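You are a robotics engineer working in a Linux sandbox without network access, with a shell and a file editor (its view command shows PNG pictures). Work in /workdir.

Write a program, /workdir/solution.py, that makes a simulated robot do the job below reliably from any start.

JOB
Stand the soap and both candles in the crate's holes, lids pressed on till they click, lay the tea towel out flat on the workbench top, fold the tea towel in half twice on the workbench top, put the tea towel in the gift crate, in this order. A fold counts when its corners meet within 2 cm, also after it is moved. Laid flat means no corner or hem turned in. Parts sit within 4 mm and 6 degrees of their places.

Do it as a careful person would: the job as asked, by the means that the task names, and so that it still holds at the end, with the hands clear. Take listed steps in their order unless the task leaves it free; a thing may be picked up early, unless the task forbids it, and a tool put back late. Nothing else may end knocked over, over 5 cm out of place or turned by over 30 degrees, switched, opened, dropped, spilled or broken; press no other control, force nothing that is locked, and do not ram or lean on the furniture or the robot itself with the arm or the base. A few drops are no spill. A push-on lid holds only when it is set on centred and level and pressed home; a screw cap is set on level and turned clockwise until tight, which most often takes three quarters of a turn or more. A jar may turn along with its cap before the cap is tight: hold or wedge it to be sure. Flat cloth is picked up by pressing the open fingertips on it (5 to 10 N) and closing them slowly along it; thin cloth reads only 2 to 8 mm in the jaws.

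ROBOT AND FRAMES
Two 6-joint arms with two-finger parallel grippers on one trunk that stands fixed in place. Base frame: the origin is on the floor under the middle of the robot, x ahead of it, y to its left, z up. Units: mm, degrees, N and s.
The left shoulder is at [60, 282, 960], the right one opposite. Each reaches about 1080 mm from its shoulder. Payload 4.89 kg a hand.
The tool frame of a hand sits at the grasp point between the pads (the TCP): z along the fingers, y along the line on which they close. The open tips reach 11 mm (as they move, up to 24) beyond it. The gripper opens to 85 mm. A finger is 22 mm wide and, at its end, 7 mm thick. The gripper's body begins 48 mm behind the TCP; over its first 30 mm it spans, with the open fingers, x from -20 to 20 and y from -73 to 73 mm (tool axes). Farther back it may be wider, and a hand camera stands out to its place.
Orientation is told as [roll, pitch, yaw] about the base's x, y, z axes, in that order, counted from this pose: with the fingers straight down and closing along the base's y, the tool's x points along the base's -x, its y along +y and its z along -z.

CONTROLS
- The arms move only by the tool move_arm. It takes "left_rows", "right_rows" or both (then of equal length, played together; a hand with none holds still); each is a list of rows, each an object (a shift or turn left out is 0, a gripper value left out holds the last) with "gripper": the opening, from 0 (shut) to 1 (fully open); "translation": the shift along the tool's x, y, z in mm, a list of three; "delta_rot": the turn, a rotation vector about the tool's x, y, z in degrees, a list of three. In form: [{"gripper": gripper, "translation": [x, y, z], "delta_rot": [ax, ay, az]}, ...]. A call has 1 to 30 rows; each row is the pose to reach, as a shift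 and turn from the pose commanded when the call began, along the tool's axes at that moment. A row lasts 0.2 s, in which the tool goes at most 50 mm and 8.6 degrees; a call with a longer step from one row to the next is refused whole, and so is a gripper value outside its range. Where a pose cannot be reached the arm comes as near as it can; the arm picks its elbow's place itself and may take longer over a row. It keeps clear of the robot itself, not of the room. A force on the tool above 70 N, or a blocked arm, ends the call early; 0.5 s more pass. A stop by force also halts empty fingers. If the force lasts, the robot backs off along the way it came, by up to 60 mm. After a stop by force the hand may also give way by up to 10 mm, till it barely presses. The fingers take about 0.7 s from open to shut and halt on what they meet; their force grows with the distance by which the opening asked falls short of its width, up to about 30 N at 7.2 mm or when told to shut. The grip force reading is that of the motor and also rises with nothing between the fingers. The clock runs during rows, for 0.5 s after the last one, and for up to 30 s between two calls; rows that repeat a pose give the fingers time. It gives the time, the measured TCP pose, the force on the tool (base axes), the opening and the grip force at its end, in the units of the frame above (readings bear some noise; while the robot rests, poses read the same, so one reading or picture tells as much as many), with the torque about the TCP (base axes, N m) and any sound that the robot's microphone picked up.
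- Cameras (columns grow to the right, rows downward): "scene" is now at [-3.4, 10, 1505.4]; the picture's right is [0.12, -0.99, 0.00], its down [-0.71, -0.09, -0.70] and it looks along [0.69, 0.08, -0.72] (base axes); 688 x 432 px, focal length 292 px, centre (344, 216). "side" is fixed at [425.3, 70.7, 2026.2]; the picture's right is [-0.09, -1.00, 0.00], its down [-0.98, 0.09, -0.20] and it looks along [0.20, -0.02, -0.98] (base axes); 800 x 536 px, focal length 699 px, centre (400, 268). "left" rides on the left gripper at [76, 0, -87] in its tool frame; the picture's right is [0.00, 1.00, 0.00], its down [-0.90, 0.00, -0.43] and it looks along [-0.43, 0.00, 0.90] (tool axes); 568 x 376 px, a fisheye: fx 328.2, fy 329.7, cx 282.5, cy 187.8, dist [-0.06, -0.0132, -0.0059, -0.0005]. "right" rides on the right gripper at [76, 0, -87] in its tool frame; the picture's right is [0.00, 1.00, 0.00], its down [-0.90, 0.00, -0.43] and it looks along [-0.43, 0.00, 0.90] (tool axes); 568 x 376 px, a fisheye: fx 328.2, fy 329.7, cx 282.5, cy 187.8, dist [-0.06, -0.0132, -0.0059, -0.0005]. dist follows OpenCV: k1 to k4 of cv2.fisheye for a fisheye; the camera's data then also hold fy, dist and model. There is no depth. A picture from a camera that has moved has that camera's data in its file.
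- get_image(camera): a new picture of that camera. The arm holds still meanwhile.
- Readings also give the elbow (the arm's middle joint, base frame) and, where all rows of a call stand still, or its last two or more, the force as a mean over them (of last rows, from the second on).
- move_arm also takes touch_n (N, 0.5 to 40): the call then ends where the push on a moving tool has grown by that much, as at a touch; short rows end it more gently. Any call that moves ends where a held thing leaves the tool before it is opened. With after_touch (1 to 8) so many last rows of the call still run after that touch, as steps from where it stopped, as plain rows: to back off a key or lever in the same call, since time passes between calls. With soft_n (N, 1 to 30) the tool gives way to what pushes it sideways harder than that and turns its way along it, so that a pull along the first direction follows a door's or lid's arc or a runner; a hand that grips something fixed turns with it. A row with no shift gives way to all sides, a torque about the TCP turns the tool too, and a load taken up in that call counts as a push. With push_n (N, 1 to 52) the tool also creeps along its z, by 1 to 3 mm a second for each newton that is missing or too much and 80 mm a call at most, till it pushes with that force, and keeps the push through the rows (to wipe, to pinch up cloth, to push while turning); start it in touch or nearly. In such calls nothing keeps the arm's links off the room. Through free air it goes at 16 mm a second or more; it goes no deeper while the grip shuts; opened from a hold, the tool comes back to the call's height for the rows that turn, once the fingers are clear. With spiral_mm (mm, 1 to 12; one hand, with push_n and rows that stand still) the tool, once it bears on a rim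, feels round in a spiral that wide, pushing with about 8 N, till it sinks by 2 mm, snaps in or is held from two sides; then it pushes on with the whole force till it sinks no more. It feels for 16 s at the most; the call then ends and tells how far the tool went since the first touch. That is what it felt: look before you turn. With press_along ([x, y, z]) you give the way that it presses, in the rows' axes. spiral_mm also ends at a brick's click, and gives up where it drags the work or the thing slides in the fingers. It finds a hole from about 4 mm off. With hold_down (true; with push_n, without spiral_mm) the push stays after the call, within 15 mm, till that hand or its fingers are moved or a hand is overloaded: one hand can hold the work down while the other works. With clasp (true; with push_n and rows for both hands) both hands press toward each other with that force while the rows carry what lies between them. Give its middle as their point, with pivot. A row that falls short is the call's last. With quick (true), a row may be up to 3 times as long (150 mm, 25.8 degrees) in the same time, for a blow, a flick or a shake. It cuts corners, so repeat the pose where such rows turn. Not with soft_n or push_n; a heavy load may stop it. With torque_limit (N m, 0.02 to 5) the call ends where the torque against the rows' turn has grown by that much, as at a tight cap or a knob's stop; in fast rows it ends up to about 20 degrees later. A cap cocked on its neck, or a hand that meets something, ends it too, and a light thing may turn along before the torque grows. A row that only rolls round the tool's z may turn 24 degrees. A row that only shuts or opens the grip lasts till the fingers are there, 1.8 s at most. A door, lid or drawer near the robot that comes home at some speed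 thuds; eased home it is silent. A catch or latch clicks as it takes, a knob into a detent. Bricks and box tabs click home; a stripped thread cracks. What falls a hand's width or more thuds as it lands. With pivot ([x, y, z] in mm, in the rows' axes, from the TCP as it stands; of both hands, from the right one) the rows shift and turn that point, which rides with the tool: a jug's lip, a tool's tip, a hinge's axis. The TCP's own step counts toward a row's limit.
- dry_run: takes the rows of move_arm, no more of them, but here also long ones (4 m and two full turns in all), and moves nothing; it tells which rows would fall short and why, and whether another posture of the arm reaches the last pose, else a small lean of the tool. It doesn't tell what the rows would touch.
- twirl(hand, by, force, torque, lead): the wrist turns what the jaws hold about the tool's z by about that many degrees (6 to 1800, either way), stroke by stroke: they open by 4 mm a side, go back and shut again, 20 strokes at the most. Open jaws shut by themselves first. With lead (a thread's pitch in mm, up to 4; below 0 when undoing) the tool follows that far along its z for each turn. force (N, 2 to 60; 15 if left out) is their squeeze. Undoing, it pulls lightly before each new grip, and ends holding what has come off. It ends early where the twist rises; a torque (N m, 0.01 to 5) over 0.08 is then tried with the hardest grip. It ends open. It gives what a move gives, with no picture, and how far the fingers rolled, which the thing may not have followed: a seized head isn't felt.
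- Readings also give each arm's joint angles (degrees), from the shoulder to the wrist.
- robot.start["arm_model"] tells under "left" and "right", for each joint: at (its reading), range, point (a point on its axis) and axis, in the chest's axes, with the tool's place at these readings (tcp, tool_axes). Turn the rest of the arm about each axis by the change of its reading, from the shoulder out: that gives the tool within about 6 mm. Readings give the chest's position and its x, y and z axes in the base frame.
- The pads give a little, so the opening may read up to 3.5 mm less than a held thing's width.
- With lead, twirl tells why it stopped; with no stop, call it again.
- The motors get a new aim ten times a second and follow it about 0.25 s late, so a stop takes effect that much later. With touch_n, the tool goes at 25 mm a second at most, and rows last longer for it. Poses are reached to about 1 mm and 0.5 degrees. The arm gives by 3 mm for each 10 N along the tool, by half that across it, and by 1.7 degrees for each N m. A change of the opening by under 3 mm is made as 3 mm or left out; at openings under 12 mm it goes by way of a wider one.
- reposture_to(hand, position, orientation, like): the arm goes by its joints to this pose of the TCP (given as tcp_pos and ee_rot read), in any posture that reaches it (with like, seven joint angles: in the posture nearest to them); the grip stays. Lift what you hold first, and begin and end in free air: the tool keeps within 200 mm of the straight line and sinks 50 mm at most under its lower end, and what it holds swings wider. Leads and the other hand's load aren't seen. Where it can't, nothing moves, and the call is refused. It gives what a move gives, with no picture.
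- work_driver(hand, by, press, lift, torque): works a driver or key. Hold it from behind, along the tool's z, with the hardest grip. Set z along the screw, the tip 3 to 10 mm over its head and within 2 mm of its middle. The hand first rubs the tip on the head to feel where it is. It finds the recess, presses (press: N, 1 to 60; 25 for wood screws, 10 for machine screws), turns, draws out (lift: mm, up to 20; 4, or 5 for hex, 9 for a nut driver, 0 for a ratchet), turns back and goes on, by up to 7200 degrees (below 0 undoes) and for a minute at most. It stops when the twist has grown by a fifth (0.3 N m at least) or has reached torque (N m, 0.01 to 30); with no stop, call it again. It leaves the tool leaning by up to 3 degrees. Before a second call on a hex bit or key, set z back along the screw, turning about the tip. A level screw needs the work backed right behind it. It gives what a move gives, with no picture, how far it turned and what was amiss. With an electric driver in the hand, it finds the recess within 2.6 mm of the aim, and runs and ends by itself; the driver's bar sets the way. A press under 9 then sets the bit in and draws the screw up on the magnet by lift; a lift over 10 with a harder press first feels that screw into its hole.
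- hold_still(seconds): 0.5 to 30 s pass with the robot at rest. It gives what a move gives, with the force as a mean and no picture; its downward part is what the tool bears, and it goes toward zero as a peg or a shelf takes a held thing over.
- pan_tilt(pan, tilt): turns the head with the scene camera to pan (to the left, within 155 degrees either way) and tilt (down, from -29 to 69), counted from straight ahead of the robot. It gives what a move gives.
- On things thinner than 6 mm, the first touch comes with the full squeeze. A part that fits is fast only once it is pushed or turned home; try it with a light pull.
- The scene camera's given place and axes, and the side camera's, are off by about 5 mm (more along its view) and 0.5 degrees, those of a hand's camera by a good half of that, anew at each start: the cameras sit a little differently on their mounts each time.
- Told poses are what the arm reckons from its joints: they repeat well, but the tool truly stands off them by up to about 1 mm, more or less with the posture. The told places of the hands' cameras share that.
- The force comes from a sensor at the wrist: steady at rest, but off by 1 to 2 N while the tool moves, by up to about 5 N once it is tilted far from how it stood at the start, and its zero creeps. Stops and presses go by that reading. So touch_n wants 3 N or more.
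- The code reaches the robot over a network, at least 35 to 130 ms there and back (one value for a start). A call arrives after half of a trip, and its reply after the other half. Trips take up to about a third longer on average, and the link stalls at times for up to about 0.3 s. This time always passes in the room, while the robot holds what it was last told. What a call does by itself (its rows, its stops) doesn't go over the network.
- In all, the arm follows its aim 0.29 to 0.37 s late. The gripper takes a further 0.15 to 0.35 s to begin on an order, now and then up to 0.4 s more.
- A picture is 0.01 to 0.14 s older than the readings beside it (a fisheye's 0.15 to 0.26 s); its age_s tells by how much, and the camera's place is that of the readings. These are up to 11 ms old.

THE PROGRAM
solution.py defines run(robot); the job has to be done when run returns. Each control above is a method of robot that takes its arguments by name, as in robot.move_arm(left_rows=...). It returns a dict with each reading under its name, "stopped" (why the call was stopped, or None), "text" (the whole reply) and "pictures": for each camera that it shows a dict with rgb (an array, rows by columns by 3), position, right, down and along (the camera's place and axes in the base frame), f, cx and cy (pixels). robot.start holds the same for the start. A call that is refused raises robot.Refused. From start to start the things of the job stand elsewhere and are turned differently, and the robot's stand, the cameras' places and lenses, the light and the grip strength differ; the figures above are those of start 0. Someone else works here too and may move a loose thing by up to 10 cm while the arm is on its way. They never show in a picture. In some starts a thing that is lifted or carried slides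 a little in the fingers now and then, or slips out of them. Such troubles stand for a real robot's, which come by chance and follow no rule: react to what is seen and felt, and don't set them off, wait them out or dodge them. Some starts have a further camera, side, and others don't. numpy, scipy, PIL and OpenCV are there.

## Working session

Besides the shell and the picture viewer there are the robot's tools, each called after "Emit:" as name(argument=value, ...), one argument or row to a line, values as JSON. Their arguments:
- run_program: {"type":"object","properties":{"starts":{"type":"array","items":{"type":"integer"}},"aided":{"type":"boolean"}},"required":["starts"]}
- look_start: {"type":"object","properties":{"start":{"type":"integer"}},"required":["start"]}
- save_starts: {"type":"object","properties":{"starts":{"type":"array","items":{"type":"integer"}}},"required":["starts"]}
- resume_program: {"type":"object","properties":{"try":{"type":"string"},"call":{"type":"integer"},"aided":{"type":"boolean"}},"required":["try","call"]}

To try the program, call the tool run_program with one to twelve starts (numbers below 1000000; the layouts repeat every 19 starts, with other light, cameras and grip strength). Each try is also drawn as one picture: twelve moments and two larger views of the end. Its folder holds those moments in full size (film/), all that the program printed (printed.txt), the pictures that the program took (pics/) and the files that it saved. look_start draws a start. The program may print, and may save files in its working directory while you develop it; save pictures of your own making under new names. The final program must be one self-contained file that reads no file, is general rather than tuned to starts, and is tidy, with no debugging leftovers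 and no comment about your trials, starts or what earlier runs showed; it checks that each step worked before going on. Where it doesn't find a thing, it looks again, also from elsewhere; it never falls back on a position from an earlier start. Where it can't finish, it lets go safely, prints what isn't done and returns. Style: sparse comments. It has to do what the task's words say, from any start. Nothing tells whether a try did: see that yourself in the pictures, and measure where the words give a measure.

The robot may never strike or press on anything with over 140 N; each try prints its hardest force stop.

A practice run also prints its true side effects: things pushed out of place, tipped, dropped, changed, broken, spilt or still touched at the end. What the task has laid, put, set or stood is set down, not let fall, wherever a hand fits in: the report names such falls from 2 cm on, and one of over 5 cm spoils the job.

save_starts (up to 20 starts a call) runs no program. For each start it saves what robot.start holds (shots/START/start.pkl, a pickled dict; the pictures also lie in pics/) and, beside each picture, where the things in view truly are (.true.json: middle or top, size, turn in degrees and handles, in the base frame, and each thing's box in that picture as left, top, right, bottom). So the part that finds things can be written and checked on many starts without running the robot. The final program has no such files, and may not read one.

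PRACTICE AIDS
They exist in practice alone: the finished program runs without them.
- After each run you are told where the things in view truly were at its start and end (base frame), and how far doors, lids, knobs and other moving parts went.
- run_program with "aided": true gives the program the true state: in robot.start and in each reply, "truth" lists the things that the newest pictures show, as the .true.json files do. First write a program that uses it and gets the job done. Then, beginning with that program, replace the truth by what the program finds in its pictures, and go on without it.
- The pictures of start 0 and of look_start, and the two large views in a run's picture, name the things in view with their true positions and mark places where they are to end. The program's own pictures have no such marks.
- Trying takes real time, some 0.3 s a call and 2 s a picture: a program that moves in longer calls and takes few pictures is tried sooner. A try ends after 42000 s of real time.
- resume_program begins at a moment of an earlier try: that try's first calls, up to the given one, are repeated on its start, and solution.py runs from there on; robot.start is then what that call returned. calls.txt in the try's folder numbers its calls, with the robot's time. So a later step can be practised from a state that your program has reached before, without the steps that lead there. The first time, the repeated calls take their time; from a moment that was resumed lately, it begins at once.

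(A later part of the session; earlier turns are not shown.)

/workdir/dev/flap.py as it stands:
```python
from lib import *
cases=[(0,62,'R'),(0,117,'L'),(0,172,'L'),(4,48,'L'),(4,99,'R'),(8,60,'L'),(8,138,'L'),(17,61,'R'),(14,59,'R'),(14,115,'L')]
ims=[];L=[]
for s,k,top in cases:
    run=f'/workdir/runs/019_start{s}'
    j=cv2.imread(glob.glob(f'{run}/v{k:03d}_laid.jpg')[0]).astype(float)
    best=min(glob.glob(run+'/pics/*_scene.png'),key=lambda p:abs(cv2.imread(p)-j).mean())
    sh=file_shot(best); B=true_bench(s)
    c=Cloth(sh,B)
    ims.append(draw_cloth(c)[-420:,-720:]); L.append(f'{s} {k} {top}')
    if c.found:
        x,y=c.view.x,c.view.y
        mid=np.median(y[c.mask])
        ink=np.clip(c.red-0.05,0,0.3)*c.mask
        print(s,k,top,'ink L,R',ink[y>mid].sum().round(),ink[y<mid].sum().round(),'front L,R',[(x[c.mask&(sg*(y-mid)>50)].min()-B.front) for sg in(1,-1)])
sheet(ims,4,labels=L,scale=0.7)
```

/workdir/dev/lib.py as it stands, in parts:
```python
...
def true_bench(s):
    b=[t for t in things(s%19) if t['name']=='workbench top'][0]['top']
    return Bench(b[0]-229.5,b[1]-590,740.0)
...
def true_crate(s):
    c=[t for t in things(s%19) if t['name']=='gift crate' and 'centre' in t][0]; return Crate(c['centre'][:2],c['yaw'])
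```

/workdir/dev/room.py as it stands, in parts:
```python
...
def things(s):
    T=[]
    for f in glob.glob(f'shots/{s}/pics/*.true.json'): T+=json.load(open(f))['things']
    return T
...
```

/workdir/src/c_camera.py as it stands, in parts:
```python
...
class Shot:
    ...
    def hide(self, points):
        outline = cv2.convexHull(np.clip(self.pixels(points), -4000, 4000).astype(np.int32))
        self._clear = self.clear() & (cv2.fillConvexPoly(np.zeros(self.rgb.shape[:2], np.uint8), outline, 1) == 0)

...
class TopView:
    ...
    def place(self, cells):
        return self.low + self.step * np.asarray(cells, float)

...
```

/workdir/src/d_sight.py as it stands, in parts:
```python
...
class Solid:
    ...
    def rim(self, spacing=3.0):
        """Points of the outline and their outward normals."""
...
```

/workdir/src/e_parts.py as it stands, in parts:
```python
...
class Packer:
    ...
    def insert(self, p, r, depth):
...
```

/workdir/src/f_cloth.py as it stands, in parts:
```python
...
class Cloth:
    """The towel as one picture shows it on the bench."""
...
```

View /workdir/viz/m.png

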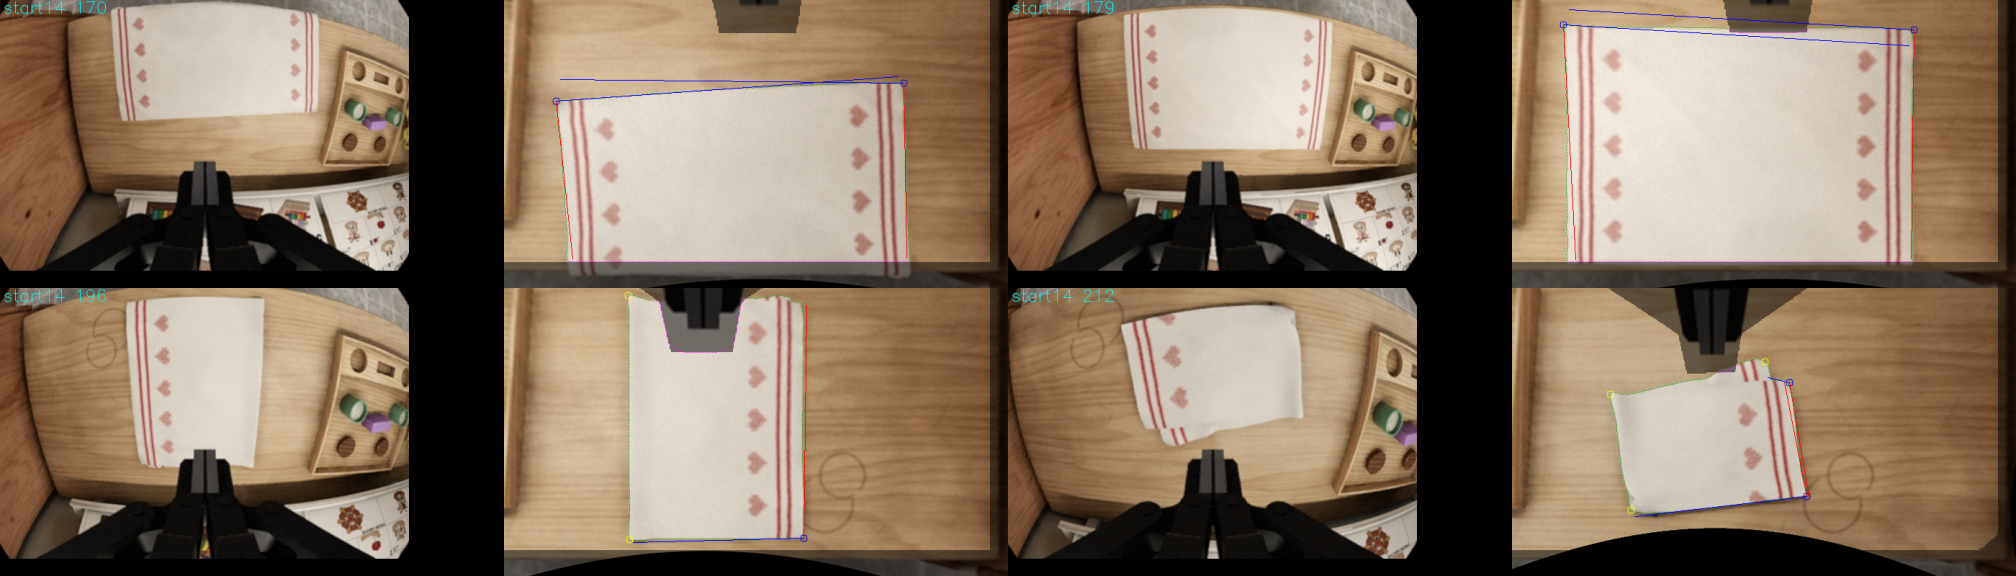

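```bash
cd /workdir && awk '/^@guarded/{f=1} f' runs/021_start14/solution.py; awk '/^@guarded/{f=1} f' runs/028_start14/solution.py;  awk '/^@guarded/{f=1} f' runs/029_start14/solution.py; awk '/^@guarded/{f=1} f' runs/019_start14/solution.py; cat dev/fake.py dev/f1.py dev/par.sh
```

```text
@guarded
def run(robot):
    global PINCH
    a,P=restore(robot,{'bench': (418.5, -429.5), 'crate': [643.2, 372.7, 86.5], 'mounts': {'left': [0.49, 2.8, 6.15, 0.02, 0.13, -0.11], 'right': [-1.71, 0.68, -0.32, -0.17, 0.16, 0.07]}},144)
    S=Spreader(a,P); o=np.array([418.5,-429.5]); f=418.5
    PINCH=42.0
    cs={'right':Corner(o+[276-31,122+18-38],np.array([0,1.])),'left':Corner(o+[296-31,592-18+38],np.array([0,-1.]))}
    poses={}
    for h in ('right','left'):
        poses[h]=S.pinch_pose(h,cs[h],(0,180),beside={k:v[:2] for k,v in poses.items()}); LOG(h,poses[h][2].turn,poses[h][2].pitch)
        a.travel({h:(poses[h][0]+60*UP,poses[h][1],PINCH)},settle=3)
    S.close_on(poses); TW(a,'pinched','right')
    span=S.stretch(); TW(a,'hang')
    y=S.left_end()-70-span
    S.carry([S.both(f+335,y,320,span-10)],15,settle=5); TW(a,'before')
    S.carry([S.both(f+x,y,h,span-8) for x,h in ((325,275),(200,165),(80,50),(20,22),(-18,8))],18,settle=2); TW(a,'down')
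    a.fingers({h:[15,30,45,45,45] for h in HANDS}); S.held.clear()
    a.move({h:(a.pos(h)+[-20,0,70],a.rot(h)) for h in HANDS},step=20); TW(a,'released')
    c=S.survey(); LOG('END',c.area,[((k.tip-o).round().tolist(),k.true) for k in c.corners])
    back={h:c.end_toward(heading(45*SIDE[h])) for h in HANDS}
    S.wipe({h:(k.tip+32*k.inward,np.array([f+330,k.tip[1]+SIDE[h]*4])+32*k.inward) for h,k in back.items()}); TW(a,'w1')
    c=S.survey(); LOG('END',c.area,[((k.tip-o).round().tolist(),k.true) for k in c.corners])
@guarded
def run(robot):
    a,P=restore(robot,{'bench': (418.5, -429.5), 'crate': [643.2, 372.7, 86.5], 'mounts': {'left': [0.49, 2.8, 6.15, 0.02, 0.13, -0.11], 'right': [-1.71, 0.68, -0.32, -0.17, 0.16, 0.07]}},179)
    F=Folder(a,P); o=np.array([418.5,-429.5]); f=418.5
    P.park('right')
    l=Line(o+[3,362],o+[327,363])
    F.fold(l,l.moved(o+[178,510],0),474,48)
    P.park('left'); a.look('right',at(o+[150,400],740),420,0,15,gap=0); c=TW(a,'end','right')
    m=c.mean(0) if c is not None else o+[178,275]
    P.park('right')
    l=Line(m,m+[0,233])
    F.fold(l,l.moved(o+[70,400],90),322,80)
    P.park('left'); a.look('right',at(o+[150,400],740),330,0,15,gap=0); c=TW(a,'end','right')
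@guarded
def run(robot):
    a,P=restore(robot,{'bench': (418.5, -429.5), 'crate': [643.2, 372.7, 86.5], 'mounts': {'left': [0.49, 2.8, 6.15, 0.02, 0.13, -0.11], 'right': [-1.71, 0.68, -0.32, -0.17, 0.16, 0.07]}},197)
    F=Folder(a,P); o=np.array([418.5,-429.5]); f=418.5
    a.look('right',at(o+[310,290],740),170,0,15,gap=85); TW(a,'corner','right')
    m=o+[186,270]
    P.park('right')
    l=Line(m,m+[0,233])
    F.fold(l,l.moved(o+[70,400],90),322,80)
    P.park('left'); a.look('right',at(o+[150,400],740),260,0,15,gap=0); c=TW(a,'end','right')
@guarded
def run(robot):
    a=XArms(robot); P=Packer(a)
    P.find_room(); B=a.bench
    P.make_room(640); P.park('left')
    LOG('STATE',keep(a,P))
    T=Spreader(a,P)
    for n in range(3):
        try:
            c=T.survey()
            TW(a,'start'); LOG([(k.tip-[B.front,B.right]).round().tolist() for k in c.corners if k.true])
            if T.attempt(c,n): break
        except Trouble:
            TW(a,'trouble')
            if T.held: T.put_down(*T.held)
    c=T.survey(); LOG('END',c.area,[((k.tip-[B.front,B.right]).round().tolist(),k.true) for k in c.corners])
from lib import *
import builtins
g=Arms.play.__globals__
g['LOG']=lambda *a:None; g['TW']=lambda *a:None
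class FR:
    start={}
    class Refused(Exception): pass
class FA(Arms):
    def __init__(s,B):
        super().__init__(FR); s.bench=B; s.state={'stopped':None}; s.least=1e9; s.rows=0; s.taut=None
        for h in HANDS: s.put(h,np.array([B.front-70,SIDE[h]*330,1060.]),tool()); s.state[h+'_finger_gap']=85; s.state[h+'_wrist_force']=[0,0,0]
    def put(s,h,p,r):
        s.state[h+'_tcp_pos']=np.array(p); s.state[h+'_ee_rot']=Rotation.from_matrix(r@FINGERS_DOWN.T).as_euler('xyz',degrees=True)
    def play(s,rows,**o):
        for row in rows:
            s.least=min(s.least,s.clearance(row)); s.rows+=1
            for h,(p,r,*gp) in row.items():
                s.put(h,p,r)
                if gp: s.state[h+"_finger_gap"]=max(gp[0],2.4)
            if 'touch_n' in o and s.taut and dist(s.pos('left'),s.pos('right'))>s.taut[0]: s.taut.pop(0); return 'touch'
    def fingers(s,gaps,**o):
        for h,v in gaps.items(): s.state[h+'_finger_gap']=max(v[-1],2.4)
    def call(s,*a,**k): return s.state
    def shot(s,c): return 'shot'
def benches():
    return sorted({(round(true_bench(s).front),round(true_bench(s).right)) for s in range(19)})
def world(f,r):
    B=Bench(f,r,740.); a=FA(B); P=Packer(a); P.crate=Crate((f+210,r+640+153),90); B.loose=P.crate.walls(); return B,a,P
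def corner(B,x,y,inw,left=True):
    e,h=heading(inw+45),heading(inw-45)
    return Corner(np.array([B.front+x,B.right+y],float),heading(inw),*( (h,e) if left else (e,h)),(80,80))
class FC:
    found=True
    def __init__(s,cs): s.corners=cs
    def covers(s,xy): return [True]
    def end_toward(s,w): return max(s.corners,key=lambda c:c.tip@w)

def _ex(s,cs):
    s.corners=cs; s.outline=np.array([c.tip+d for c in cs for d in ([0,0],[40,60],[90,100],[150,110])]).repeat(30,0); s.real=np.ones(len(s.outline),bool); s.middle=s.outline.mean(0) if cs else 0
FC.__init__=_ex
FC.rim_at=lambda s,t:Corner(t,heading(-80))
from fake import *
import traceback,time
rng=np.random.default_rng(0)
for f,r in benches()[int(sys.argv[1])::2]:
  for k,(x,y,inw) in enumerate(((40,104,0),(103,28,0),(128,45,-10))):
    B,a,P=world(f,r); T=Spreader(a,P); left=k%2==0
    c0=corner(B,x,y,inw,left); a.taut=[535,460,460]
    seq=[FC([corner(B,180,310,-90+rng.uniform(-35,35))]),FC([corner(B,110,460 if left else 250,rng.uniform(-20,20))])]
    cur=[FC([c0])]
    T.cloth_in=lambda sh:cur[0]
    g['hanging_end']=lambda sh,b,top:top-[0,0,500]
    def see(hand,xy,away,yaw=0,spread=45):
        assert a.look(hand,at(xy,740),away,yaw,spread,gap=0), 'no look'
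        cur[0]=seq.pop(0); return cur[0]
    T.see=see; t=time.time()
    try:
        P.park('right'); res='ok' if T.attempt(FC([c0]),0) else 'shifted'
        seq.append(None); T.survey()
    except Exception as e:
        res=str(e)+' @'+' '.join('%s:%d'%(q.name,q.lineno) for q in traceback.extract_tb(e.__traceback__)[1:-1])
    print(f,r,k,res,'least %.0f rows %d  %.1fs'%(a.least,a.rows,time.time()-t),flush=True)
export OMP_NUM_THREADS=1 OPENBLAS_NUM_THREADS=1; (timeout 500 python3 $1 0 > /tmp/a0.txt 2>&1 &  timeout 500 python3 $1 1 > /tmp/a1.txt 2>&1; wait); cat /tmp/a0.txt /tmp/a1.txt | sort | cut -c1-170
```

```bash
cd /workdir && python3 - <<'E'
import sys; sys.path.insert(0,'dev')
from lib import *
for s in range(19):
    b=true_bench(s); c=true_crate(s); rim=c.rim()[0]
    t=[t for t in things(s) if t['name']=='tea towel']
    print(s,b.front,b.right,'crate',c.xy,(c.xy-[b.front,b.right]).round(),c.yaw,'right edge %.0f front %.0f back %.0f'%(rim[:,1].min()-b.right,rim[:,0].min()-b.front,rim[:,0].max()-b.front),'comp',c.place((0,-35.5)).round(), 'towel',(np.array(t[0]['centre'][:2])-[b.front,b.right]) if t else None)
E
grep -h " room " runs/019*/log.txt runs/016*/log.txt; grep -h "slid" runs/019_start{0,11}/log.txt
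```

```text
0 568.5 -530.0 crate [781. 189.] [212. 719.] 78.0 right edge 538 front 33 back 392 comp [816. 182.] towel [198.5 117. ]
1 518.5 -380.0 crate [734. 399.] [216. 779.] -171.0 right edge 605 front 41 back 390 comp [728. 434.] towel [241.5 109. ]
2 418.5 -580.0 crate [623. 198.] [204. 778.] -14.0 right edge 594 front 20 back 389 comp [614. 164.] towel [228.5 160. ]
3 468.5 -480.0 crate [655. 199.] [186. 679.] -99.0 right edge 504 front 13 back 360 comp [620. 205.] towel [264.5 162. ]
4 518.5 -480.0 crate [716. 330.] [198. 810.] 86.0 right edge 647 front 35 back 360 comp [751. 328.] towel [270.5 145. ]
5 518.5 -480.0 crate [703. 196.] [184. 676.] -173.0 right edge 507 front 14 back 355 comp [699. 231.] towel [203.5 164. ]
6 418.5 -430.0 crate [632. 327.] [214. 757.] 91.0 right edge 601 front 59 back 368 comp [667. 328.] towel [200.5 117. ]
7 418.5 -530.0 crate [637. 140.] [218. 670.] 88.0 right edge 512 front 61 back 376 comp [672. 139.] towel [203.5 163. ]
8 518.5 -480.0 crate [724. 173.] [206. 653.] 31.0 right edge 445 front -3 back 414 comp [742. 143.] towel [216.5 161. ]
9 468.5 -480.0 crate [687. 232.] [218. 712.] -5.0 right edge 547 front 53 back 384 comp [684. 197.] towel [199.5 134. ]
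10 418.5 -480.0 crate [605. 320.] [186. 800.] -90.0 right edge 647 front 34 back 338 comp [570. 320.] towel [238.5 107. ]
11 467.5 -380.0 crate [693. 409.] [226. 789.] 78.0 right edge 608 front 46 back 405 comp [728. 402.] towel [253.5  78. ]
12 418.5 -480.0 crate [630. 173.] [212. 653.] 101.0 right edge 474 front 34 back 389 comp [665. 180.] towel [233.5 100. ]
13 418.5 -380.0 crate [656. 382.] [238. 762.] -90.0 right edge 609 front 86 back 390 comp [620. 382.] towel [183.5 199. ]
14 418.5 -430.0 crate [644. 262.] [226. 692.] 86.0 right edge 529 front 63 back 388 comp [679. 260.] towel [265.5 131. ]
15 468.5 -480.0 crate [693. 275.] [224. 755.] 171.0 right edge 581 front 50 back 399 comp [699. 310.] towel [199.5 152. ]
16 568.5 -480.0 crate [755. 320.] [186. 800.] -90.0 right edge 647 front 34 back 338 comp [720. 320.] towel [250.5 109. ]
17 468.5 -530.0 crate [682. 121.] [214. 651.] -48.0 right edge 437 front -0 back 427 comp [656.  97.] towel [246.5  99. ]
18 417.5 -530.0 crate [583. 221.] [166. 751.] 4.0 right edge 589 front 2 back 329 comp [585. 186.] towel [296.5 104. ]
34 c16 room 968.3 [0.0, 80.1] 4.7
39 c16 room 968.5 [0.0, 10.4] 4.9
36 c16 room 969.7 [0.0, 110.4] 0.0
34 c16 room 966.7 [0.0, 154.2] -37.9
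35 c16 room 968.3 [0.0, 148.4] -24.8
34 c16 room 969.8 [0.0, 80.1] 4.7
36 c16 room 966.5 [0.0, 11.3] 6.2
37 c16 room 968.5 [0.0, 32.5] 0.0
34 c16 room 968.5 [0.0, 112.0] 0.0
34 c16 room 966.7 [0.0, 154.2] -37.9
34 c16 room 968.0 [0.0, 22.3] 6.7
35 c16 room 968.5 [0.0, 148.4] -24.8
37 c18 slide [0.5, 79.7] 4.4
48 c22 slid [-0.6, -3.5, 3.5] 5.9
53 c26 slide [1.6, 1.9] -0.5
42 c18 slide [0.6, 9.9] 4.7
51 c22 slid [0.6, -3.2, 0.3] 5.9
56 c26 slide [1.4, 0.2] -0.2
```

```bash
cd /workdir && python3 - <<'E'
s=open('dev/flap.py').read()
s=s.replace("    c=Cloth(sh,B)\n","    sh.hide([[B.front+x,B.right+y,740] for x in (-50,500) for y in (-200,110)]); sh.hide([[B.front+x,B.right+y,740] for x in (-50,500) for y in (630,1200)])\n    c=Cloth(sh,B)\n")
s=s.replace("mid=np.median(y[c.mask])","mid=B.right+355")
s=s.replace("ink=np.clip(c.red-0.05,0,0.3)*c.mask","ink=np.clip(c.red-0.05,0,0.3)*(c.mask&c.seen&(abs(y-mid)<200))")
open('dev/flap.py','w').write(s)
E
python3 dev/flap.py
```

```text
0 62 R ink L,R 669.0 1014.0 front L,R [np.float64(122.0), np.float64(123.0)]
0 117 L ink L,R 890.0 651.0 front L,R [np.float64(110.0), np.float64(155.0)]
0 172 L ink L,R 1018.0 239.0 front L,R [np.float64(122.0), np.float64(189.0)]
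4 48 L ink L,R 1135.0 877.0 front L,R [np.float64(98.0), np.float64(150.0)]
4 99 R ink L,R 569.0 965.0 front L,R [np.float64(154.0), np.float64(102.0)]
8 60 L ink L,R 604.0 809.0 front L,R [np.float64(112.0), np.float64(170.0)]
8 138 L ink L,R 911.0 694.0 front L,R [np.float64(112.0), np.float64(153.0)]
17 61 R ink L,R 654.0 772.0 front L,R [np.float64(120.0), np.float64(133.0)]
14 59 R ink L,R 429.0 821.0 front L,R [np.float64(143.0), np.float64(98.0)]
14 115 L ink L,R 827.0 631.0 front L,R [np.float64(100.0), np.float64(157.0)]
```

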